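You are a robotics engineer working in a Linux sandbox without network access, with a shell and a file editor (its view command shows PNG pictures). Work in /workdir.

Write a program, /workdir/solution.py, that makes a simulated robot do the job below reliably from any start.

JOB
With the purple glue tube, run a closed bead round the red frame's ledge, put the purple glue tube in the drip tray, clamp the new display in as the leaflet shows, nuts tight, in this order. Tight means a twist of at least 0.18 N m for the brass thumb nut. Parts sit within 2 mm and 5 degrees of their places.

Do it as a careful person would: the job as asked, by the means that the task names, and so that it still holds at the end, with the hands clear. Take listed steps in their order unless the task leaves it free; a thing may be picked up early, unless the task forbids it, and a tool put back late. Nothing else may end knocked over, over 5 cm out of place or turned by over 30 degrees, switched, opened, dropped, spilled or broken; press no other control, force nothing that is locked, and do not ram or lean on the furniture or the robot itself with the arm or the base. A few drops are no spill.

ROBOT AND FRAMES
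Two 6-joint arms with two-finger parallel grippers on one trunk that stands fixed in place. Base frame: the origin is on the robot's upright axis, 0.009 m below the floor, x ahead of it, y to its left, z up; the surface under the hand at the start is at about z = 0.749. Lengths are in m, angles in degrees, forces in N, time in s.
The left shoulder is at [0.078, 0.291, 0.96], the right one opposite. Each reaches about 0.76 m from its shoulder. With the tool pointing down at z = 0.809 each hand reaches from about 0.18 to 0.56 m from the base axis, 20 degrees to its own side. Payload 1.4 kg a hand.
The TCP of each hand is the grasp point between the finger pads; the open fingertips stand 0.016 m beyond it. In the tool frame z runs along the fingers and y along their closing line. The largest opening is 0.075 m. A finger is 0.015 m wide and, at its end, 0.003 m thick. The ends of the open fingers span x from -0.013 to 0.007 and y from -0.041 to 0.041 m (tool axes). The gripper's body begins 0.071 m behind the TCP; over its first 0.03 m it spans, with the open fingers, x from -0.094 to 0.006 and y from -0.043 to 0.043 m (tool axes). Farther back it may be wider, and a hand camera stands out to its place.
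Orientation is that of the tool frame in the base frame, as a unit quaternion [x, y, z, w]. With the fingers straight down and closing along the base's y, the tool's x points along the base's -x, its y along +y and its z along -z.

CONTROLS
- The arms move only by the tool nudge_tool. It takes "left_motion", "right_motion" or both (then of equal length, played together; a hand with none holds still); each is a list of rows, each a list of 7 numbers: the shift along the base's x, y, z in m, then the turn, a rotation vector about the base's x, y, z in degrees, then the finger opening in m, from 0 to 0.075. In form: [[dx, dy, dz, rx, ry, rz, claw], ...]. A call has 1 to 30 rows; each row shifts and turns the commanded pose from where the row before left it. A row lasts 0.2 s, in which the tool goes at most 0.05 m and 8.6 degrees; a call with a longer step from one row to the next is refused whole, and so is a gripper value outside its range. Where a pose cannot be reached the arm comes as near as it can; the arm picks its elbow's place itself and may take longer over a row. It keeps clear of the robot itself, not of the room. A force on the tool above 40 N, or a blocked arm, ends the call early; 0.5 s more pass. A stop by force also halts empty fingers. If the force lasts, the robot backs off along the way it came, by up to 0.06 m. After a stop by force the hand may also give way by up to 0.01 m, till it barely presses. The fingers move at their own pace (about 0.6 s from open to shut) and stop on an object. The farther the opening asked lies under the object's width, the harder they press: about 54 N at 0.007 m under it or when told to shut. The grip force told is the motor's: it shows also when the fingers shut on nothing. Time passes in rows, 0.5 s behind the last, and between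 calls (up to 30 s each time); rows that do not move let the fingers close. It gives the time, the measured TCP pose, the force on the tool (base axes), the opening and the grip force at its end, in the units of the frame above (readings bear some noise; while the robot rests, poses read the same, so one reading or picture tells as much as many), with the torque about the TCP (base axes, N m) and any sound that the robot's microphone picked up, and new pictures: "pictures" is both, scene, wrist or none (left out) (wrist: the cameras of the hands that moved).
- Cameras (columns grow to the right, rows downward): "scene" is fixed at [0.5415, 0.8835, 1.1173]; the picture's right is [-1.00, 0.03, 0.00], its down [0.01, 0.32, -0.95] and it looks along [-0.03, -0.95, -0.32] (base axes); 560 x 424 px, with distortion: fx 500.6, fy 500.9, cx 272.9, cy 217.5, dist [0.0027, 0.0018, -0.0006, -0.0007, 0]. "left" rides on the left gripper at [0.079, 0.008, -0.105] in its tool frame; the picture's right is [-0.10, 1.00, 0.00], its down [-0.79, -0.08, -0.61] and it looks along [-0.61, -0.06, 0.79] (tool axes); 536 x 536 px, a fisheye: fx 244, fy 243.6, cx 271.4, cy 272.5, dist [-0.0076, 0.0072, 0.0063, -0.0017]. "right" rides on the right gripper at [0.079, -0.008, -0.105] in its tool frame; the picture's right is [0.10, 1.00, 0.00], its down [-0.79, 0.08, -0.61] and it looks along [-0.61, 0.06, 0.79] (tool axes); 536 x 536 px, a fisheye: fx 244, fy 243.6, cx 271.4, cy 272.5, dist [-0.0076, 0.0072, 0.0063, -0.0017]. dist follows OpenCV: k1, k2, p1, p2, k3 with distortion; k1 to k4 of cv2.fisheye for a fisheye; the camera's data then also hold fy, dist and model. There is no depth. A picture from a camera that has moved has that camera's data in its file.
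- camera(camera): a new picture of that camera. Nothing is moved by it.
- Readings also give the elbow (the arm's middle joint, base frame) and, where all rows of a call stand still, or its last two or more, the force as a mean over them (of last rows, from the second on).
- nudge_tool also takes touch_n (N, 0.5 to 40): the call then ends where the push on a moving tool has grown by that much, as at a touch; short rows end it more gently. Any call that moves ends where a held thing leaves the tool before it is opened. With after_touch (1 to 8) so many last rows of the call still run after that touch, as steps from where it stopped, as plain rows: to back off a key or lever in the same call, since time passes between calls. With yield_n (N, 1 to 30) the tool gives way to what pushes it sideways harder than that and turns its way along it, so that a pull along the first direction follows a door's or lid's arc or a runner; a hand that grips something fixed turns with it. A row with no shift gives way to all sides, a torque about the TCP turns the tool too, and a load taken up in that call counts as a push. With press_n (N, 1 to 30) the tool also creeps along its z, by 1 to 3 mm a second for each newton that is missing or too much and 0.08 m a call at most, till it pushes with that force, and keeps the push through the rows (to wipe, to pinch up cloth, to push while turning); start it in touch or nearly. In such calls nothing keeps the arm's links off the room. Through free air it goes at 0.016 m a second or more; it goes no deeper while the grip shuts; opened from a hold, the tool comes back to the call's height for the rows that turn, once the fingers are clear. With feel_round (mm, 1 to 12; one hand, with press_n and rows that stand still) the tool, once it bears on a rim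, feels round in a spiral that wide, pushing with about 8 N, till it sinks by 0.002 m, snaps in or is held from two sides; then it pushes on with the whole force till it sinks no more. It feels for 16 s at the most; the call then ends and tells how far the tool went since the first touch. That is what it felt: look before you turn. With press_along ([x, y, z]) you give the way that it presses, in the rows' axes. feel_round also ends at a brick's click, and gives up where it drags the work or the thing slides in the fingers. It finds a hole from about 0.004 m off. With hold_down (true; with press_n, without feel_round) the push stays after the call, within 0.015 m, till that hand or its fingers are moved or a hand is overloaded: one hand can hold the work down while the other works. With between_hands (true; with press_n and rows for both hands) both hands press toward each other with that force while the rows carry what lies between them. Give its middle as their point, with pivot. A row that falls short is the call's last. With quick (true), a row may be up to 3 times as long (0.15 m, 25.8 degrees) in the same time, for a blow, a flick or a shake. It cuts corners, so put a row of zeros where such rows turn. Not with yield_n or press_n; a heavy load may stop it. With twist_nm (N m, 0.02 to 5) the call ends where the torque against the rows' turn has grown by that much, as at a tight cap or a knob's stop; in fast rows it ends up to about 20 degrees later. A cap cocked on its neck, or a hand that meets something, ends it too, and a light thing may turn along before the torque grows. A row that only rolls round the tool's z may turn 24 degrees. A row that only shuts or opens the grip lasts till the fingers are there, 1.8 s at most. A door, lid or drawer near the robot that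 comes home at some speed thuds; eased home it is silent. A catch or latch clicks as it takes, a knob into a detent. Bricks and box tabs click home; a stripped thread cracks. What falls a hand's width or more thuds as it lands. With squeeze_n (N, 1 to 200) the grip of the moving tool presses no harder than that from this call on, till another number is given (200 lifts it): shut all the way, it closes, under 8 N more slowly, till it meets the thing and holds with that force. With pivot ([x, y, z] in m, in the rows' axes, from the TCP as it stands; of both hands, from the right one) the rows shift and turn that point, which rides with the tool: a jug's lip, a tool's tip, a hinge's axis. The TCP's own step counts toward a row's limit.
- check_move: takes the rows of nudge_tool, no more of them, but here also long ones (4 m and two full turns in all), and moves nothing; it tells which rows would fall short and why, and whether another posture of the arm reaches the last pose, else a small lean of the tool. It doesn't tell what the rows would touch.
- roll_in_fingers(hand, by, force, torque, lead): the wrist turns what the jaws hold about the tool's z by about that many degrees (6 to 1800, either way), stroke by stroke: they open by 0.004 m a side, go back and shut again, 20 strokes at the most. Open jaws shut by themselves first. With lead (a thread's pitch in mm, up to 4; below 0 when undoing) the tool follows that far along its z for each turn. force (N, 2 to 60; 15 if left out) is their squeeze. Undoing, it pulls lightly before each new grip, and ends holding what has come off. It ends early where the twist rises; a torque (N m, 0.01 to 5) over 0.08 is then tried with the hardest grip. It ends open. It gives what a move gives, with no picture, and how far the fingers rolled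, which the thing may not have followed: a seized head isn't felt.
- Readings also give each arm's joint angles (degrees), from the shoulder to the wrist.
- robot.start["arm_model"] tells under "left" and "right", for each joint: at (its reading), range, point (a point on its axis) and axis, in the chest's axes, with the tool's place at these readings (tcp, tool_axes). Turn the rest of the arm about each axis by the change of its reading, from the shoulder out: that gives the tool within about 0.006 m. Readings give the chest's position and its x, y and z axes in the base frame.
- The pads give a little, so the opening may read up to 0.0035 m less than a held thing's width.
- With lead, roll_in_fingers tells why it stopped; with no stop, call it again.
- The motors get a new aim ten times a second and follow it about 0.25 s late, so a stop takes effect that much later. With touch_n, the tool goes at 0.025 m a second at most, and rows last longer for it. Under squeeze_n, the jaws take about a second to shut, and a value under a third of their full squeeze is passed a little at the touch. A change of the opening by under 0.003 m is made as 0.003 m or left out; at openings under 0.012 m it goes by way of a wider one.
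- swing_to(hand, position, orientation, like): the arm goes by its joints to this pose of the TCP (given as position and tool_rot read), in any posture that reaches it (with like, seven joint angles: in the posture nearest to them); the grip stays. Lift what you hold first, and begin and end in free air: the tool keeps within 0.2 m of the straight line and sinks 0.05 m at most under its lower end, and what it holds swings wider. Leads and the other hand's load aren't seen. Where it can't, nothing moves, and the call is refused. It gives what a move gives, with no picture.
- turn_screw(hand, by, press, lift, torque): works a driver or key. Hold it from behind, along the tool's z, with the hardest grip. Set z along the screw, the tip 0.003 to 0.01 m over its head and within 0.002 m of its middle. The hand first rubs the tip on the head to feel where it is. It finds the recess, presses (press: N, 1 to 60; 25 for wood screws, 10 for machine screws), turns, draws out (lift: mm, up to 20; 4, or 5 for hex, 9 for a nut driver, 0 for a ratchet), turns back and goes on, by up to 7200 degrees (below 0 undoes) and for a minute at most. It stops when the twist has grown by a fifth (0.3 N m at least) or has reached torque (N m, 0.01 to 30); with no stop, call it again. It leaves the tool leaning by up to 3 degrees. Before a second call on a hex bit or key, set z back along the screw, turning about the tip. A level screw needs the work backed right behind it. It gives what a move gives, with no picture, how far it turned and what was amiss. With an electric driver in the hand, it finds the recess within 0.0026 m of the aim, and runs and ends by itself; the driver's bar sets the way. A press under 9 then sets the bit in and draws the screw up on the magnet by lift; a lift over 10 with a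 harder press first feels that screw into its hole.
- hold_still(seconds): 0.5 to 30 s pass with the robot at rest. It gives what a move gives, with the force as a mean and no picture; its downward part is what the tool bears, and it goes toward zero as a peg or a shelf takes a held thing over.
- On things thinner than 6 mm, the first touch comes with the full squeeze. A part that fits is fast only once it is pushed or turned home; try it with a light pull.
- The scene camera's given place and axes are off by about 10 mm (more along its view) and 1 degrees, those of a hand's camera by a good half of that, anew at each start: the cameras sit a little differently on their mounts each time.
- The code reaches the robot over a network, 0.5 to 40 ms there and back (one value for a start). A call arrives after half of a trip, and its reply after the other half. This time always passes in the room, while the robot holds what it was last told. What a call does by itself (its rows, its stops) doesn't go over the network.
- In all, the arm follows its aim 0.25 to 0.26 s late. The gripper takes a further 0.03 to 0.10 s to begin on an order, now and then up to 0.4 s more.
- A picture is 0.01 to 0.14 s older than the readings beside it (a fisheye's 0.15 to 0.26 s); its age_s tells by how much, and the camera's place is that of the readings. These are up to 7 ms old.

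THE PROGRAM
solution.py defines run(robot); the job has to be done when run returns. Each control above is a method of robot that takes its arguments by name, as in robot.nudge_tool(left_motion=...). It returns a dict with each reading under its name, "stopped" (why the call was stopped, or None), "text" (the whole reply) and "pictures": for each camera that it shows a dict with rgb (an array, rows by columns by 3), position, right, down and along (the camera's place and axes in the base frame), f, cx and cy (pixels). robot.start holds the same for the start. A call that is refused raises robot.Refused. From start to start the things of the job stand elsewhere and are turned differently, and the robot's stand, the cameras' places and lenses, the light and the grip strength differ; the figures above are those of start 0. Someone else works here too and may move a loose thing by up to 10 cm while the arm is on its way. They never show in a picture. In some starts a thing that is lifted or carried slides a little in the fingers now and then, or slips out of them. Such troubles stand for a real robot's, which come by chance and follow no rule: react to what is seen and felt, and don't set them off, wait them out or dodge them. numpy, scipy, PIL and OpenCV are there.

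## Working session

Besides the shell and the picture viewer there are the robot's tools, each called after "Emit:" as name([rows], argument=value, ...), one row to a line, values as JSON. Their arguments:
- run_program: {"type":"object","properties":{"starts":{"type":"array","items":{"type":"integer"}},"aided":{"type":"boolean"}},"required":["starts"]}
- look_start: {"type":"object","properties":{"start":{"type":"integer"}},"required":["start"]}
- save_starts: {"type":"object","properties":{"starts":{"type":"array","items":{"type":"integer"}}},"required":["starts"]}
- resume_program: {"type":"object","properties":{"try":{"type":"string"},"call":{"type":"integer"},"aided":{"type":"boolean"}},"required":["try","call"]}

Start 0 reads:
clock: 0.0
left_position: [0.2902, 0.1676, 0.9812]
left_tool_rot: [0.004, 1.0, 0.001, 0.004]
left_contact_force: [0.0, 0.0, -0.5]
left_moment: [-0.01, 0.01, -0.02]
left_opening: 0.075
left_finger_force: 0.0
left_joint angles: [26.0, 6.6, 0.0, 97.3, 75.7, 90.3, 25.5]
left_elbow: [0.1052, 0.2781, 1.2222]
right_position: [0.2617, -0.0777, 0.981]
right_tool_rot: [-0.006, 1.0, 0.001, 0.003]
right_contact_force: [0.2, -0.2, -0.2]
right_moment: [0.01, 0.01, 0.01]
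right_opening: 0.075
right_finger_force: 0.2
right_joint angles: [42.3, 12.7, 0.0, 90.1, 76.8, 90.1, 41.6]
right_elbow: [0.1181, -0.2471, 1.2178]
chest position: [0.0001, 0.0001, 0.9602]
chest axes: [[1.0, 0.0001, 0.0], [-0.0001, 1.0, 0.0], [0.0, 0.0, 1.0]]
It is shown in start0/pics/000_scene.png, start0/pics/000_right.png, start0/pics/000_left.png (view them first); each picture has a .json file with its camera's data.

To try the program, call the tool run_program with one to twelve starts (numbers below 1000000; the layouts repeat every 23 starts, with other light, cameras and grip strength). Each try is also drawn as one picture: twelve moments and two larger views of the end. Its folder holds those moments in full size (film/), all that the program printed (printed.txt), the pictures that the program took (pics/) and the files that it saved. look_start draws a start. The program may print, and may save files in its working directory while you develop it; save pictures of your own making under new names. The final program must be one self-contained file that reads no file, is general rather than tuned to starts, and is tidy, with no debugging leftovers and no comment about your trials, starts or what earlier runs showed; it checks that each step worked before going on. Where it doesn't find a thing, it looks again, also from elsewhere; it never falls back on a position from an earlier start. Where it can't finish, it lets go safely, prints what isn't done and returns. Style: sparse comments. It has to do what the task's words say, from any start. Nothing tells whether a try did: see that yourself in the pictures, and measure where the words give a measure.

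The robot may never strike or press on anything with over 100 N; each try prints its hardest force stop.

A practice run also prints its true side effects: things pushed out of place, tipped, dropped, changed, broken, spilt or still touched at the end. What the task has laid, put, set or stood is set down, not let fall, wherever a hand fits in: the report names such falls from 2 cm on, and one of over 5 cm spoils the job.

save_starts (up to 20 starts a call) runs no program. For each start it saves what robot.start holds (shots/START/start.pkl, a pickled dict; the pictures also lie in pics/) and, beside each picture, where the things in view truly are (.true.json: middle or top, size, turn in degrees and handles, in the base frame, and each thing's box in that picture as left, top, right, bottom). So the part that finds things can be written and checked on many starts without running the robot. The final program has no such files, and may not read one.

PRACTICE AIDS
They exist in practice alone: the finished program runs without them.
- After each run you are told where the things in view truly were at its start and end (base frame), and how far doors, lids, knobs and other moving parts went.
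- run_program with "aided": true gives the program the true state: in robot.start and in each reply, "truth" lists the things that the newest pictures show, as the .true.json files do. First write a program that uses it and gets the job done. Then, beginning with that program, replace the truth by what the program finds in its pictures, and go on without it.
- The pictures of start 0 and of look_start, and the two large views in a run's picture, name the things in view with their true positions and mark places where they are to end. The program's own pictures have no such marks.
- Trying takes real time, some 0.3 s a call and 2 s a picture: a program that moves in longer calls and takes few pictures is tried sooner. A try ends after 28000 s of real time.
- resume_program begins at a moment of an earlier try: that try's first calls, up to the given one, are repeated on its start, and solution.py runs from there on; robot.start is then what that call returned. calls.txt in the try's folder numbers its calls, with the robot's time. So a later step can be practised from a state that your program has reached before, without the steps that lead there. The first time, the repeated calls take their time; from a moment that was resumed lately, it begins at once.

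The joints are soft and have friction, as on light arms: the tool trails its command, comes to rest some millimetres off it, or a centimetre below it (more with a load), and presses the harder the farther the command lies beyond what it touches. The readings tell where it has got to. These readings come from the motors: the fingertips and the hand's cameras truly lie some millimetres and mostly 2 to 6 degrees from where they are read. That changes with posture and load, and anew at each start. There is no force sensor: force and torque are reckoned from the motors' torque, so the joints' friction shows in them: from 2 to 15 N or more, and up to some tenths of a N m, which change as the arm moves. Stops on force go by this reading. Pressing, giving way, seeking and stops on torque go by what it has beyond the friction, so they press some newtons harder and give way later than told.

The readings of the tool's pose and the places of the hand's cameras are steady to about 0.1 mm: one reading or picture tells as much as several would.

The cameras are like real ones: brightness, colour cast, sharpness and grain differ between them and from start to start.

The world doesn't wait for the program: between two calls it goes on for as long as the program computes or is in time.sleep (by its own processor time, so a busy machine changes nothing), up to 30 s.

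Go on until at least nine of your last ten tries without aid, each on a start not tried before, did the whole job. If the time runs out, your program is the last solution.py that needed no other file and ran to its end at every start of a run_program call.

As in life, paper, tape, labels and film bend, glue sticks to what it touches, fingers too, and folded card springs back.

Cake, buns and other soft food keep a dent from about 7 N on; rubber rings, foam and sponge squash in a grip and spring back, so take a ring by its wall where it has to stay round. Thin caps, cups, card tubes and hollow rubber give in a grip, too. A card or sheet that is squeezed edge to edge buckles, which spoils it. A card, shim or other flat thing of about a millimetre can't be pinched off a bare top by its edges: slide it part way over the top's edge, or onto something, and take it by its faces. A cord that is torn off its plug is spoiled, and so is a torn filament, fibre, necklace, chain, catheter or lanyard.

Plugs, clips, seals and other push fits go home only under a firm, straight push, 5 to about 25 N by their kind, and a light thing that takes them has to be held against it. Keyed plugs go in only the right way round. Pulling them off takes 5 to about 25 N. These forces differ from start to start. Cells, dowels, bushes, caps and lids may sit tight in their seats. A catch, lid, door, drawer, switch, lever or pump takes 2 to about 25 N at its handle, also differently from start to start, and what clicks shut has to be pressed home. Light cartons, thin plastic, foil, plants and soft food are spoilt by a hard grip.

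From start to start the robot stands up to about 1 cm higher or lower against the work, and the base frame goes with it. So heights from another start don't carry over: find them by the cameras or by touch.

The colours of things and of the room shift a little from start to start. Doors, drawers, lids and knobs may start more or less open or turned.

```bash
cd /workdir && ls -laR . | head -50 && cat start0/pics/*.json
```

```text
.:
total 16
drwxr-xr-x  4 agent agent 4096 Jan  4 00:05 .
drwxr-xr-x 22 root  root  4096 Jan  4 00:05 ..
drwxr-xr-x  2 agent agent 4096 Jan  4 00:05 pics
drwxr-xr-x  3 agent agent 4096 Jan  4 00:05 start0

./pics:
total 8
drwxr-xr-x 2 agent agent 4096 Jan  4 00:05 .
drwxr-xr-x 4 agent agent 4096 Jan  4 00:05 ..

./start0:
total 12
drwxr-xr-x 3 agent agent 4096 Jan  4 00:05 .
drwxr-xr-x 4 agent agent 4096 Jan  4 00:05 ..
drwxr-xr-x 2 agent agent 4096 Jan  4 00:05 pics

./start0/pics:
total 1060
drwxr-xr-x 2 agent agent   4096 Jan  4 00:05 .
drwxr-xr-x 3 agent agent   4096 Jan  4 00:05 ..
-rw-r--r-- 1 agent agent    274 Jan  1  1970 000_left.json
-rw-r--r-- 1 agent agent 332629 Jan  1  1970 000_left.png
-rw-r--r-- 1 agent agent    275 Jan  1  1970 000_right.json
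-rw-r--r-- 1 agent agent 374185 Jan  1  1970 000_right.png
-rw-r--r-- 1 agent agent    277 Jan  1  1970 000_scene.json
-rw-r--r-- 1 agent agent 348490 Jan  1  1970 000_scene.png
{"position": [0.2088, 0.1749, 1.0854], "right": [0.1054, 0.9944, 0.0028], "down": [0.7806, -0.0845, 0.6192], "along": [0.616, -0.063, -0.7852], "f": 244.0, "cx": 271.4, "cy": 272.5, "fy": 243.6, "dist": [-0.0076, 0.0072, 0.0063, -0.0017], "model": "fisheye", "age_s": 0.201}{"position": [0.1817, -0.0867, 1.0856], "right": [-0.1099, 0.9939, 0.003], "down": [0.7826, 0.0847, 0.6168], "along": [0.6128, 0.0701, -0.7871], "f": 244.0, "cx": 271.4, "cy": 272.5, "fy": 243.6, "dist": [-0.0076, 0.0072, 0.0063, -0.0017], "model": "fisheye", "age_s": 0.185}{"position": [0.5415, 0.8835, 1.1173], "right": [-0.9994, 0.0339, 0.0], "down": [0.0108, 0.3184, -0.9479], "along": [-0.0321, -0.9473, -0.3186], "f": 500.6, "cx": 272.9, "cy": 217.5, "fy": 500.9, "dist": [0.0027, 0.0018, -0.0006, -0.0007, 0], "model": "radial", "age_s": 0.102}
```

View /workdir/start0/pics/000_scene.png

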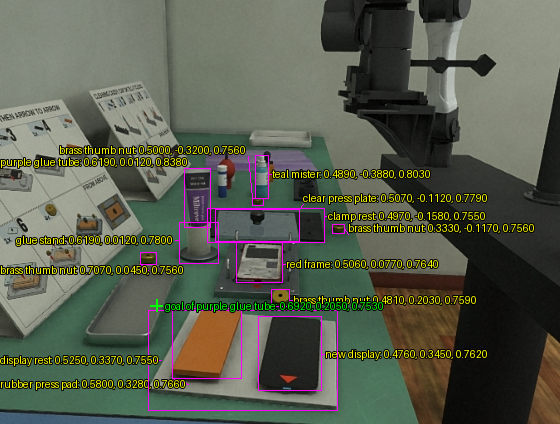

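View /workdir/start0/pics/000_right.png

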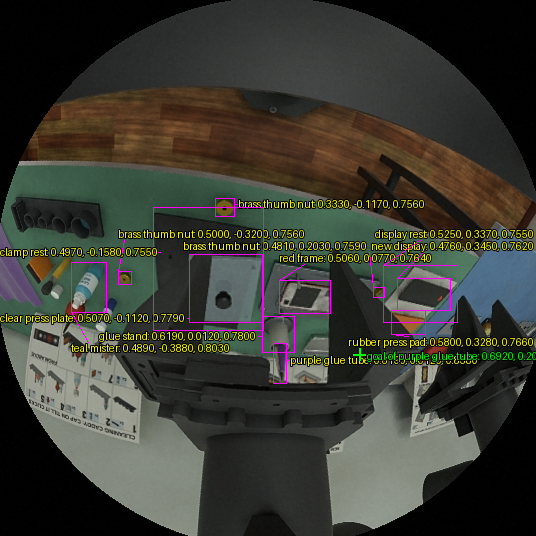

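View /workdir/start0/pics/000_left.png

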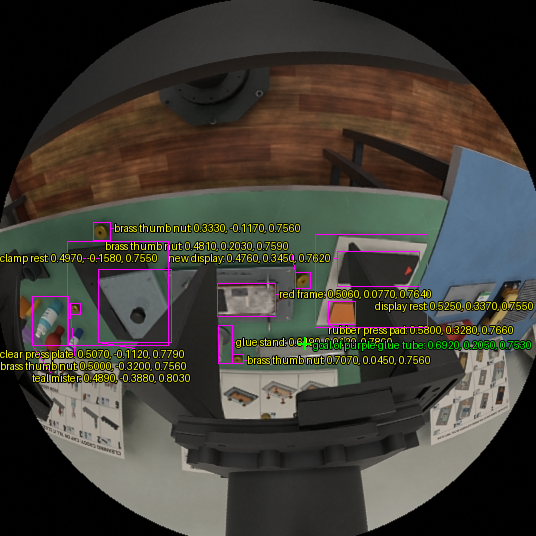

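Emit:
save_starts(starts=[0,1,2,3,4,5,6,7,8,9,10,11])

```text
shots/0: start.pkl, pics/000_scene.true.json, pics/000_right.true.json, pics/000_left.true.json
shots/1: start.pkl, pics/000_scene.true.json, pics/000_right.true.json, pics/000_left.true.json
shots/2: start.pkl, pics/000_scene.true.json, pics/000_right.true.json, pics/000_left.true.json
shots/3: start.pkl, pics/000_scene.true.json, pics/000_right.true.json, pics/000_left.true.json
shots/4: start.pkl, pics/000_scene.true.json, pics/000_right.true.json, pics/000_left.true.json
shots/5: start.pkl, pics/000_scene.true.json, pics/000_right.true.json, pics/000_left.true.json
shots/6: start.pkl, pics/000_scene.true.json, pics/000_right.true.json, pics/000_left.true.json
shots/7: start.pkl, pics/000_scene.true.json, pics/000_right.true.json, pics/000_left.true.json
shots/8: start.pkl, pics/000_scene.true.json, pics/000_right.true.json, pics/000_left.true.json
shots/9: start.pkl, pics/000_scene.true.json, pics/000_right.true.json, pics/000_left.true.json
shots/10: start.pkl, pics/000_scene.true.json, pics/000_right.true.json, pics/000_left.true.json
shots/11: start.pkl, pics/000_scene.true.json, pics/000_right.true.json, pics/000_left.true.json
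```

```bash
cd /workdir && ls -R shots | head -40; nproc; free -g; python3 -c "import cv2,scipy,numpy,sys; print(cv2.__version__, scipy.__version__, numpy.__version__, sys.version)"; pip list 2>/dev/null
```

```text
shots:
0
1
10
11
2
3
4
5
6
7
8
9

shots/0:
pics
start.pkl

shots/0/pics:
000_left.json
000_left.png
000_left.true.json
000_right.json
000_right.png
000_right.true.json
000_scene.json
000_scene.png
000_scene.true.json

shots/1:
pics
start.pkl

shots/1/pics:
000_left.json
000_left.png
000_left.true.json
000_right.json
000_right.png
000_right.true.json
2
               total        used        free      shared  buff/cache   available
Mem:               3           0           3           0           0           3
Swap:              0           0           0
4.12.0 1.16.1 2.3.5 3.13.15 (main, Aug  5 2026, 12:25:43) [GCC 15.3.0]
```

```bash
cd /workdir && cat shots/0/pics/000_scene.true.json; echo; python3 -c "
import pickle
d=pickle.load(open('shots/0/start.pkl','rb'))
for k,v in d.items():
    if k=='pictures':
        for c,p in v.items(): print(c,{a:(b.shape if a=='rgb' else b) for a,b in p.items()})
    else: print(k,':',v)
"
```

```text
{"time_s": 0.0, "things": [{"name": "purple glue tube", "centre": [0.619, 0.012, 0.838], "size": [0.046, 0.028, 0.153], "yaw": 13.0, "tilt": 180, "foot_top_z": [0.761, 0.914], "box": [184, 168, 210, 227]}, {"name": "red frame", "centre": [0.506, 0.077, 0.764], "size": [0.071, 0.156, 0.008], "yaw": 174.0, "tilt": 180, "foot_top_z": [0.76, 0.768], "box": [236, 242, 282, 282]}, {"name": "drip", "top": [0.692, 0.205, 0.753], "size": [0.214, 0.079], "yaw": -94.0}, {"name": "new display", "centre": [0.476, 0.345, 0.762], "size": [0.068, 0.153, 0.003], "yaw": 170.0, "tilt": 180, "foot_top_z": [0.761, 0.763], "box": [258, 316, 321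, 390]}, {"name": "rubber press pad", "centre": [0.58, 0.328, 0.766], "size": [0.144, 0.056, 0.008], "yaw": -100.0, "tilt": 0, "foot_top_z": [0.762, 0.77], "box": [172, 308, 241, 378]}, {"name": "clear press plate", "centre": [0.507, -0.112, 0.779], "size": [0.168, 0.124, 0.035], "yaw": 179.0, "tilt": 5, "foot_top_z": [0.754, 0.804], "box": [215, 209, 299, 241]}, {"name": "brass thumb nut", "centre": [0.481, 0.203, 0.759], "size": [0.026, 0.026, 0.014], "yaw": -50.0, "tilt": 28, "foot_top_z": [0.744, 0.773], "box": [271, 289, 289, 306]}, {"name": "brass thumb nut", "centre": [0.707, 0.045, 0.756], "size": [0.026, 0.026, 0.014], "yaw": -76.0, "tilt": 0, "foot_top_z": [0.749, 0.763], "box": [140, 252, 156, 264]}, {"name": "brass thumb nut", "centre": [0.333, -0.117, 0.756], "size": [0.026, 0.026, 0.014], "yaw": 22.0, "tilt": 0, "foot_top_z": [0.749, 0.763], "box": [332, 224, 344, 233]}, {"name": "brass thumb nut", "centre": [0.5, -0.32, 0.756], "size": [0.026, 0.026, 0.014], "yaw": -46.0, "tilt": 0, "foot_top_z": [0.749, 0.763], "box": [252, 198, 263, 205]}, {"name": "clamp rest", "centre": [0.497, -0.158, 0.755], "size": [0.18, 0.27, 0.013], "yaw": -96.0, "tilt": 0, "foot_top_z": [0.749, 0.762], "box": [207, 208, 324, 242]}, {"name": "display rest", "centre": [0.525, 0.337, 0.755], "size": [0.18, 0.21, 0.013], "yaw": -100.0, "tilt": 0, "foot_top_z": [0.749, 0.762], "box": [148, 310, 337, 410]}, {"name": "glue stand", "centre": [0.619, 0.012, 0.78], "size": [0.07, 0.07, 0.062], "yaw": -77.0, "tilt": 0, "foot_top_z": [0.749, 0.811], "box": [179, 222, 218, 263]}, {"name": "teal mister", "centre": [0.489, -0.388, 0.803], "size": [0.033, 0.033, 0.109], "yaw": -96.0, "tilt": 0, "foot_top_z": [0.749, 0.858], "box": [255, 155, 268, 198]}]}
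stopped : None
text : clock: 0.0
left_position: [0.2902, 0.1676, 0.9812]
left_tool_rot: [0.004, 1.0, 0.001, 0.004]
left_contact_force: [0.0, 0.0, -0.5]
left_moment: [-0.01, 0.01, -0.02]
left_opening: 0.075
left_finger_force: 0.0
left_joint angles: [26.0, 6.6, 0.0, 97.3, 75.7, 90.3, 25.5]
left_elbow: [0.1052, 0.2781, 1.2222]
right_position: [0.2617, -0.0777, 0.981]
right_tool_rot: [-0.006, 1.0, 0.001, 0.003]
right_contact_force: [0.2, -0.2, -0.2]
right_moment: [0.01, 0.01, 0.01]
right_opening: 0.075
right_finger_force: 0.2
right_joint angles: [42.3, 12.7, 0.0, 90.1, 76.8, 90.1, 41.6]
right_elbow: [0.1181, -0.2471, 1.2178]
chest position: [0.0001, 0.0001, 0.9602]
chest axes: [[1.0, 0.0001, 0.0], [-0.0001, 1.0, 0.0], [0.0, 0.0, 1.0]]
clock : 0.0
left_position : [0.2902, 0.1676, 0.9812]
left_tool_rot : [0.004, 1.0, 0.001, 0.004]
left_contact_force : [0.0, 0.0, -0.5]
left_moment : [-0.01, 0.01, -0.02]
left_opening : 0.075
left_finger_force : 0.0
left_joint angles : [26.0, 6.6, 0.0, 97.3, 75.7, 90.3, 25.5]
left_elbow : [0.1052, 0.2781, 1.2222]
right_position : [0.2617, -0.0777, 0.981]
right_tool_rot : [-0.006, 1.0, 0.001, 0.003]
right_contact_force : [0.2, -0.2, -0.2]
right_moment : [0.01, 0.01, 0.01]
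right_opening : 0.075
right_finger_force : 0.2
right_joint angles : [42.3, 12.7, 0.0, 90.1, 76.8, 90.1, 41.6]
right_elbow : [0.1181, -0.2471, 1.2178]
chest position : [0.0001, 0.0001, 0.9602]
chest axes : [[1.0, 0.0001, 0.0], [-0.0001, 1.0, 0.0], [0.0, 0.0, 1.0]]
scene {'position': array([0.5415, 0.8835, 1.1173]), 'right': array([-0.9994,  0.0339,  0.    ]), 'down': array([ 0.0108,  0.3184, -0.9479]), 'along': array([-0.0321, -0.9473, -0.3186]), 'f': 500.6, 'cx': 272.9, 'cy': 217.5, 'fy': 500.9, 'dist': array([ 0.0027,  0.0018, -0.0006, -0.0007,  0.    ]), 'model': 'radial', 'age_s': 0.102, 'rgb': (424, 560, 3)}
right {'position': array([ 0.1817, -0.0867,  1.0856]), 'right': array([-0.1099,  0.9939,  0.003 ]), 'down': array([0.7826, 0.0847, 0.6168]), 'along': array([ 0.6128,  0.0701, -0.7871]), 'f': 244.0, 'cx': 271.4, 'cy': 272.5, 'fy': 243.6, 'dist': array([-0.0076,  0.0072,  0.0063, -0.0017]), 'model': 'fisheye', 'age_s': 0.185, 'rgb': (536, 536, 3)}
left {'position': array([0.2088, 0.1749, 1.0854]), 'right': array([0.1054, 0.9944, 0.0028]), 'down': array([ 0.7806, -0.0845,  0.6192]), 'along': array([ 0.616 , -0.063 , -0.7852]), 'f': 244.0, 'cx': 271.4, 'cy': 272.5, 'fy': 243.6, 'dist': array([-0.0076,  0.0072,  0.0063, -0.0017]), 'model': 'fisheye', 'age_s': 0.201, 'rgb': (536, 536, 3)}
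arm_model : {'left': {'at': [25.98, 6.62, 0.0, 97.25, 75.69, 90.28, 25.55], 'range': [[-148.0, 173.0], [-88.0, 118.0], [0.0, 0.0], [2.0, 175.0], [-88.0, 88.0], [2.0, 178.0], [-118.0, 118.0]], 'point': [[0.06, 0.3, -0.0409], [0.078, 0.2912, 0.0], [0.078, 0.2912, 0.0], [0.1053, 0.2779, 0.2622], [0.3321, 0.1674, 0.2617], [0.3681, 0.1499, 0.188], [0.3329, 0.1672, 0.1524]], 'axis': [[0.0, 0.0, -1.0], [0.438, 0.899, 0.0], [0.0, 0.0, 0.0], [0.438, 0.899, 0.0], [0.438, 0.899, 0.0], [0.899, -0.438, 0.0076], [-0.0089, -0.001, 1.0]], 'slides': [False, False, False, False, False, False, False], 'tcp': [0.2901, 0.1677, 0.0211], 'tool_axes': [[-0.9999, 0.0075, -0.0089], [0.0075, 1.0, 0.0011], [0.0089, 0.001, -1.0]]}, 'right': {'at': [42.29, 12.72, 0.0, 90.13, 76.83, 90.11, 41.56], 'range': [[-148.0, 173.0], [-88.0, 118.0], [0.0, 0.0], [2.0, 175.0], [-88.0, 88.0], [2.0, 178.0], [-118.0, 118.0]], 'point': [[0.06, -0.3, -0.0409], [0.0748, -0.2865, 0.0], [0.0748, -0.2865, 0.0], [0.1178, -0.2474, 0.2575], [0.3044, -0.0777, 0.2615], [0.3339, -0.0509, 0.1878], [0.3049, -0.0774, 0.1522]], 'axis': [[0.0, 0.0, 1.0], [-0.6728, 0.7398, 0.0], [0.0, 0.0, 0.0], [-0.6728, 0.7398, 0.0], [-0.6728, 0.7398, 0.0], [-0.7398, -0.6728, -0.0055], [0.0054, 0.0023, -1.0]], 'slides': [False, False, False, False, False, False, False], 'tcp': [0.2616, -0.0776, 0.021], 'tool_axes': [[-0.9999, -0.0127, -0.0054], [-0.0127, 0.9999, 0.0023], [0.0054, 0.0023, -1.0]]}}
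```

Emit:
save_starts(starts=[12,13,14,15,16,17,18,19,20,21,22,23,24,25,26,27,28,29,30,31])

```text
shots/12: start.pkl, pics/000_scene.true.json, pics/000_right.true.json, pics/000_left.true.json
shots/13: start.pkl, pics/000_scene.true.json, pics/000_right.true.json, pics/000_left.true.json
shots/14: start.pkl, pics/000_scene.true.json, pics/000_right.true.json, pics/000_left.true.json
shots/15: start.pkl, pics/000_scene.true.json, pics/000_right.true.json, pics/000_left.true.json
shots/16: start.pkl, pics/000_scene.true.json, pics/000_right.true.json, pics/000_left.true.json
shots/17: start.pkl, pics/000_scene.true.json, pics/000_right.true.json, pics/000_left.true.json
shots/18: start.pkl, pics/000_scene.true.json, pics/000_right.true.json, pics/000_left.true.json
shots/19: start.pkl, pics/000_scene.true.json, pics/000_right.true.json, pics/000_left.true.json
shots/20: start.pkl, pics/000_scene.true.json, pics/000_right.true.json, pics/000_left.true.json
shots/21: start.pkl, pics/000_scene.true.json, pics/000_right.true.json, pics/000_left.true.json
shots/22: start.pkl, pics/000_scene.true.json, pics/000_right.true.json, pics/000_left.true.json
shots/23: start.pkl, pics/000_scene.true.json, pics/000_right.true.json, pics/000_left.true.json
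shots/24: start.pkl, pics/000_scene.true.json, pics/000_right.true.json, pics/000_left.true.json
shots/25: start.pkl, pics/000_scene.true.json, pics/000_right.true.json, pics/000_left.true.json
shots/26: start.pkl, pics/000_scene.true.json, pics/000_right.true.json, pics/000_left.true.json
shots/27: start.pkl, pics/000_scene.true.json, pics/000_right.true.json, pics/000_left.true.json
shots/28: start.pkl, pics/000_scene.true.json, pics/000_right.true.json, pics/000_left.true.json
shots/29: start.pkl, pics/000_scene.true.json, pics/000_right.true.json, pics/000_left.true.json
shots/30: start.pkl, pics/000_scene.true.json, pics/000_right.true.json, pics/000_left.true.json
shots/31: start.pkl, pics/000_scene.true.json, pics/000_right.true.json, pics/000_left.true.json
```

```bash
cd /workdir && mkdir -p my && cat > my/mont.py <<'E'
import sys
from PIL import Image, ImageDraw
def mont(files,out,cols,scale=1.0,labels=None):
    ims=[Image.open(f).convert('RGB') if isinstance(f,str) else Image.fromarray(f) for f in files]
    w=int(max(i.width for i in ims)*scale);h=int(max(i.height for i in ims)*scale)
    M=Image.new('RGB',(w*cols,h*((len(ims)+cols-1)//cols)))
    for k,i in enumerate(ims):
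        i=i.resize((int(i.width*scale),int(i.height*scale)),Image.LANCZOS)
        if labels: ImageDraw.Draw(i).text((4,4),str(labels[k]),fill=(255,255,0))
        M.paste(i,((k%cols)*w,(k//cols)*h))
    M.save(out)
E
python3 -c "
import sys; sys.path.insert(0,'my')
from mont import mont
mont([f'shots/{i}/pics/000_scene.png' for i in range(12)],'my/m0.png',3,labels=range(12))
mont([f'shots/{i}/pics/000_scene.png' for i in range(12,24)],'my/m1.png',3,labels=range(12,24))
import json,pickle
for i in range(32):
    T={}
    L=[]
    for c in ['scene','left','right']:
        for t in json.load(open(f'shots/{i}/pics/000_{c}.true.json'))['things']:
            key=(t['name'],tuple(t.get('centre',t.get('top'))))
            if key not in T: T[key]=t
    d=pickle.load(open(f'shots/{i}/start.pkl','rb'))
    print('---',i,d['pictures']['scene']['position'],d['pictures']['scene']['along'],d['left_position'],d['right_position'])
    if i<5 or i==23:
      for k,t in T.items(): print('   ',k,t['size'],t['yaw'],t.get('tilt'))
"
```

```text
--- 0 [0.5415 0.8835 1.1173] [-0.0321 -0.9473 -0.3186] [0.2902, 0.1676, 0.9812] [0.2617, -0.0777, 0.981]
    ('purple glue tube', (0.619, 0.012, 0.838)) [0.046, 0.028, 0.153] 13.0 180
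    ('red frame', (0.506, 0.077, 0.764)) [0.071, 0.156, 0.008] 174.0 180
    ('drip', (0.692, 0.205, 0.753)) [0.214, 0.079] -94.0 None
    ('new display', (0.476, 0.345, 0.762)) [0.068, 0.153, 0.003] 170.0 180
    ('rubber press pad', (0.58, 0.328, 0.766)) [0.144, 0.056, 0.008] -100.0 0
    ('clear press plate', (0.507, -0.112, 0.779)) [0.168, 0.124, 0.035] 179.0 5
    ('brass thumb nut', (0.481, 0.203, 0.759)) [0.026, 0.026, 0.014] -50.0 28
    ('brass thumb nut', (0.707, 0.045, 0.756)) [0.026, 0.026, 0.014] -76.0 0
    ('brass thumb nut', (0.333, -0.117, 0.756)) [0.026, 0.026, 0.014] 22.0 0
    ('brass thumb nut', (0.5, -0.32, 0.756)) [0.026, 0.026, 0.014] -46.0 0
    ('clamp rest', (0.497, -0.158, 0.755)) [0.18, 0.27, 0.013] -96.0 0
    ('display rest', (0.525, 0.337, 0.755)) [0.18, 0.21, 0.013] -100.0 0
    ('glue stand', (0.619, 0.012, 0.78)) [0.07, 0.07, 0.062] -77.0 0
    ('teal mister', (0.489, -0.388, 0.803)) [0.033, 0.033, 0.109] -96.0 0
--- 1 [0.2686 0.776  1.2649] [ 0.1949 -0.8481 -0.4928] [0.3109, 0.1187, 0.9718] [0.299, -0.145, 0.9705]
    ('purple glue tube', (0.59, -0.012, 0.828)) [0.046, 0.028, 0.153] 0.0 180
    ('red frame', (0.446, -0.007, 0.755)) [0.071, 0.156, 0.008] 175.0 180
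    ('drip', (0.631, 0.168, 0.743)) [0.214, 0.079] -95.0 None
    ('new display', (0.383, 0.225, 0.752)) [0.068, 0.153, 0.003] -172.0 180
    ('rubber press pad', (0.487, 0.24, 0.756)) [0.144, 0.056, 0.008] -82.0 0
    ('clear press plate', (0.521, -0.238, 0.769)) [0.168, 0.124, 0.035] -47.0 0
    ('brass thumb nut', (0.304, -0.279, 0.752)) [0.026, 0.026, 0.014] -144.0 0
    ('brass thumb nut', (0.334, -0.046, 0.746)) [0.026, 0.026, 0.014] 102.0 0
    ('brass thumb nut', (0.486, -0.397, 0.746)) [0.026, 0.026, 0.014] 94.0 0
    ('brass thumb nut', (0.265, -0.22, 0.746)) [0.026, 0.026, 0.014] -9.0 0
    ('display rest', (0.432, 0.232, 0.745)) [0.18, 0.21, 0.013] -82.0 0
    ('clamp rest', (0.441, -0.243, 0.745)) [0.18, 0.27, 0.013] -95.0 0
    ('glue stand', (0.59, -0.012, 0.77)) [0.07, 0.07, 0.062] -90.0 0
    ('drip tray', (0.631, 0.168, 0.748)) [0.22, 0.085, 0.018] -95.0 0
    ('teal mister', (0.437, -0.473, 0.793)) [0.033, 0.033, 0.109] -95.0 0
    ('blue swab tube', (0.538, -0.466, 0.78)) [0.023, 0.023, 0.082] -95.0 0
--- 2 [ 0.1081 -0.914   1.0794] [ 0.3337  0.9073 -0.2557] [0.2663, 0.0656, 0.963] [0.3395, -0.1972, 0.9629]
    ('purple glue tube', (0.613, -0.109, 0.82)) [0.046, 0.028, 0.153] -17.0 180
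    ('red frame', (0.431, -0.045, 0.746)) [0.071, 0.156, 0.008] 179.0 180
    ('drip', (0.584, 0.172, 0.735)) [0.214, 0.079] -80.0 None
    ('new display', (0.331, 0.164, 0.744)) [0.068, 0.153, 0.003] 179.0 180
    ('rubber press pad', (0.436, 0.163, 0.748)) [0.144, 0.056, 0.008] -91.0 0
    ('clear press plate', (0.597, -0.296, 0.756)) [0.168, 0.124, 0.035] 112.0 7
    ('brass thumb nut', (0.286, -0.341, 0.738)) [0.026, 0.026, 0.014] 10.0 0
    ('brass thumb nut', (0.35, -0.168, 0.738)) [0.026, 0.026, 0.014] 157.0 0
    ('brass thumb nut', (0.388, -0.292, 0.744)) [0.026, 0.026, 0.014] 66.0 0
    ('brass thumb nut', (0.524, -0.076, 0.738)) [0.026, 0.026, 0.014] 3.0 0
    ('display rest', (0.381, 0.164, 0.737)) [0.18, 0.21, 0.013] -91.0 0
    ('clamp rest', (0.457, -0.331, 0.737)) [0.18, 0.27, 0.013] -81.0 0
    ('glue stand', (0.613, -0.109, 0.762)) [0.07, 0.07, 0.062] -107.0 0
    ('teal mister', (0.454, -0.51, 0.785)) [0.033, 0.033, 0.109] -91.0 0
    ('drip tray', (0.584, 0.172, 0.74)) [0.22, 0.085, 0.018] -80.0 0
    ('blue swab tube', (0.554, -0.497, 0.772)) [0.023, 0.023, 0.082] -91.0 0
--- 3 [0.0724 0.7519 1.2264] [ 0.4927 -0.7489 -0.4432] [0.3252, 0.2253, 0.9797] [0.2931, -0.4104, 0.9764]
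    ('purple glue tube', (0.665, 0.082, 0.837)) [0.046, 0.028, 0.153] -24.0 180
    ('red frame', (0.531, 0.088, 0.763)) [0.071, 0.156, 0.008] -177.0 180
    ('drip', (0.713, 0.29, 0.752)) [0.214, 0.079] -96.0 None
    ('new display', (0.428, 0.31, 0.761)) [0.068, 0.153, 0.003] -168.0 180
    ('rubber press pad', (0.531, 0.332, 0.765)) [0.144, 0.056, 0.008] -78.0 0
    ('clear press plate', (0.692, -0.13, 0.774)) [0.168, 0.124, 0.035] -16.0 5
    ('brass thumb nut', (0.407, 0.129, 0.755)) [0.026, 0.026, 0.014] -9.0 0
    ('brass thumb nut', (0.407, -0.213, 0.755)) [0.026, 0.026, 0.014] -142.0 0
    ('brass thumb nut', (0.426, -0.004, 0.755)) [0.026, 0.026, 0.014] 71.0 0
    ('brass thumb nut', (0.418, -0.307, 0.755)) [0.026, 0.026, 0.014] -141.0 0
    ('cleaning caddy', (0.465, -0.46, 0.765)) [0.228, 0.068, 0.034] -87.0 0
    ('display rest', (0.477, 0.321, 0.754)) [0.18, 0.21, 0.013] -78.0 0
    ('yellow lens brush', (0.575, -0.456, 0.8)) [0.019, 0.019, 0.105] -87.0 0
    ('teal mister', (0.582, -0.375, 0.802)) [0.033, 0.033, 0.109] -87.0 0
    ('orange squeegee', (0.588, -0.53, 0.779)) [0.012, 0.052, 0.062] -67.0 0
    ('glue stand', (0.665, 0.082, 0.779)) [0.07, 0.07, 0.062] -114.0 0
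--- 4 [0.2113 0.9011 1.0554] [ 0.2618 -0.9283 -0.2641] [0.2746, 0.1897, 1.0273] [0.2925, -0.4101, 0.9649]
    ('purple glue tube', (0.542, 0.017, 0.824)) [0.046, 0.028, 0.153] -1.0 180
    ('red frame', (0.394, 0.083, 0.75)) [0.071, 0.156, 0.008] 176.0 180
    ('drip', (0.555, 0.297, 0.738)) [0.214, 0.079] -101.0 None
    ('new display', (0.314, 0.338, 0.748)) [0.068, 0.153, 0.003] 163.0 180
    ('rubber press pad', (0.414, 0.308, 0.751)) [0.144, 0.056, 0.008] -107.0 0
    ('clear press plate', (0.535, -0.144, 0.761)) [0.168, 0.124, 0.035] -100.0 7
    ('brass thumb nut', (0.3, 0.103, 0.741)) [0.026, 0.026, 0.014] 19.0 0
    ('brass thumb nut', (0.25, 0.117, 0.741)) [0.026, 0.026, 0.014] -174.0 0
    ('brass thumb nut', (0.293, -0.069, 0.747)) [0.026, 0.026, 0.014] 95.0 0
    ('brass thumb nut', (0.461, -0.297, 0.741)) [0.026, 0.026, 0.014] 115.0 0
    ('yellow lens brush', (0.379, -0.462, 0.787)) [0.019, 0.019, 0.105] -94.0 0
    ('teal mister', (0.394, -0.383, 0.789)) [0.033, 0.033, 0.109] -94.0 0
    ('cleaning caddy', (0.269, -0.455, 0.751)) [0.228, 0.068, 0.034] -94.0 0
    ('orange squeegee', (0.384, -0.538, 0.765)) [0.012, 0.052, 0.062] -74.0 0
    ('red dust blower', (0.489, -0.459, 0.793)) [0.046, 0.046, 0.118] -94.0 0
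    ('blue swab tube', (0.495, -0.374, 0.775)) [0.023, 0.023, 0.082] -94.0 0
--- 5 [-1.2000e-03  1.1418e+00  1.3808e+00] [ 0.436  -0.7886 -0.4337] [0.2905, 0.2699, 1.0156] [0.2947, -0.4042, 0.9686]
--- 6 [0.1264 0.7864 1.1877] [ 0.3358 -0.8346 -0.4366] [0.2806, 0.1786, 1.0231] [0.2813, -0.4294, 0.9666]
--- 7 [0.0919 0.7318 1.0669] [ 0.4996 -0.8376 -0.221 ] [0.3034, 0.1407, 0.9808] [0.332, -0.2123, 0.9809]
--- 8 [0.0929 1.2355 1.2091] [ 0.3481 -0.8902 -0.2939] [0.3278, 0.3078, 0.9694] [0.3054, -0.3833, 0.9677]
--- 9 [0.1536 0.7582 1.2125] [ 0.349  -0.8375 -0.4205] [0.2558, 0.0952, 1.0063] [0.3, -0.1452, 0.9652]
--- 10 [-0.1136  1.0991  1.2041] [ 0.4976 -0.8183 -0.2877] [0.3198, 0.2301, 0.976] [0.2908, -0.4148, 0.9717]
--- 11 [-0.0508 -0.7888  1.1035] [ 0.4623  0.8646 -0.1966] [0.3216, 0.2297, 0.9787] [0.297, -0.4016, 0.9761]
--- 12 [-0.0593  1.1284  1.2579] [ 0.4636 -0.8264 -0.3196] [0.2997, 0.1418, 1.0181] [0.257, -0.0905, 1.001]
--- 13 [0.202  0.8316 1.2072] [ 0.3214 -0.8445 -0.4283] [0.297, 0.1505, 0.9735] [0.3036, -0.1329, 0.9734]
--- 14 [0.2372 0.6563 1.1669] [ 0.2757 -0.877  -0.3935] [0.2701, 0.0398, 0.9784] [0.3312, -0.2136, 0.9769]
--- 15 [0.4275 0.7799 1.1681] [ 0.1145 -0.9171 -0.3819] [0.301, 0.1445, 1.003] [0.307, -0.1419, 0.9725]
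--- 16 [ 0.2227 -0.7724  1.2309] [ 0.2113  0.8445 -0.4921] [0.2553, 0.0914, 1.0049] [0.3019, -0.1389, 1.0184]
--- 17 [ 0.1719 -0.7705  1.2057] [ 0.3136  0.8416 -0.4397] [0.3068, 0.1274, 0.973] [0.3113, -0.1154, 0.9725]
--- 18 [0.1876 0.7083 1.1985] [ 0.3439 -0.8499 -0.3993] [0.3148, 0.1055, 0.9824] [0.2533, -0.4717, 1.0299]
--- 19 [0.1173 0.8788 1.1954] [ 0.4217 -0.8005 -0.4259] [0.3169, 0.238, 0.9708] [0.3, -0.3986, 0.9723]
--- 20 [0.0593 1.2071 1.2353] [ 0.2895 -0.906  -0.3088] [0.3552, 0.2282, 0.9845] [0.3176, -0.0996, 0.9636]
--- 21 [0.1276 0.804  1.1832] [ 0.3609 -0.8341 -0.4173] [0.3143, 0.1176, 0.9707] [0.3175, -0.1073, 0.9707]
--- 22 [ 0.0826 -0.754   1.1328] [ 0.4449  0.831  -0.3339] [0.3116, 0.2407, 1.0122] [0.267, -0.042, 0.9746]
--- 23 [0.0662 0.7533 1.1488] [ 0.543  -0.7577 -0.3621] [0.3145, 0.241, 1.0207] [0.3166, -0.1011, 0.9727]
    ('purple glue tube', (0.619, 0.012, 0.829)) [0.046, 0.028, 0.153] 13.0 180
    ('red frame', (0.506, 0.077, 0.756)) [0.071, 0.156, 0.008] 174.0 180
    ('drip', (0.692, 0.205, 0.744)) [0.214, 0.079] -94.0 None
    ('new display', (0.476, 0.345, 0.753)) [0.068, 0.153, 0.003] 170.0 180
    ('rubber press pad', (0.58, 0.328, 0.757)) [0.144, 0.056, 0.008] -100.0 0
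    ('clear press plate', (0.507, -0.112, 0.77)) [0.168, 0.124, 0.035] 179.0 5
    ('brass thumb nut', (0.481, 0.203, 0.75)) [0.026, 0.026, 0.014] -50.0 28
    ('brass thumb nut', (0.707, 0.045, 0.747)) [0.026, 0.026, 0.014] -76.0 0
    ('brass thumb nut', (0.333, -0.117, 0.747)) [0.026, 0.026, 0.014] 22.0 0
    ('brass thumb nut', (0.5, -0.32, 0.747)) [0.026, 0.026, 0.014] -46.0 0
    ('clamp rest', (0.497, -0.158, 0.746)) [0.18, 0.27, 0.013] -96.0 0
    ('display rest', (0.525, 0.337, 0.746)) [0.18, 0.21, 0.013] -100.0 0
    ('glue stand', (0.619, 0.012, 0.771)) [0.07, 0.07, 0.062] -77.0 0
    ('teal mister', (0.489, -0.388, 0.794)) [0.033, 0.033, 0.109] -96.0 0
    ('cleaning caddy', (0.361, -0.456, 0.757)) [0.228, 0.068, 0.034] -96.0 0
    ('yellow lens brush', (0.47, -0.467, 0.792)) [0.019, 0.019, 0.105] -96.0 0
--- 24 [0.1653 0.7989 1.141 ] [ 0.3674 -0.8698 -0.3293] [0.3069, 0.125, 0.9818] [0.3335, -0.2111, 0.9806]
--- 25 [0.2942 0.8498 1.0632] [ 0.2137 -0.9549 -0.2061] [0.2692, 0.0509, 0.9796] [0.2926, -0.1556, 0.9787]
--- 26 [-0.1032  1.4596  1.4498] [ 0.4175 -0.8326 -0.3639] [0.323, 0.2282, 0.979] [0.2928, -0.4101, 0.9762]
--- 27 [0.3192 0.8977 1.1198] [ 0.1311 -0.9294 -0.3449] [0.3202, 0.231, 0.9675] [0.2926, -0.4098, 0.9661]
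--- 28 [0.2694 0.9559 1.0723] [ 0.3192 -0.9165 -0.2411] [0.3254, 0.2643, 0.9752] [0.2703, -0.0351, 0.9762]
--- 29 [ 0.1674 -0.7818  1.1549] [ 0.2766  0.886  -0.3722] [0.337, 0.204, 0.9737] [0.2571, -0.0833, 1.0121]
--- 30 [0.1175 0.7389 1.0747] [ 0.403  -0.8799 -0.2518] [0.2617, 0.0759, 0.9915] [0.2813, -0.1792, 1.0086]
--- 31 [0.3778 0.959  1.0912] [ 0.159  -0.9411 -0.2985] [0.3309, 0.3401, 0.9947] [0.3042, -0.3831, 0.964]
```

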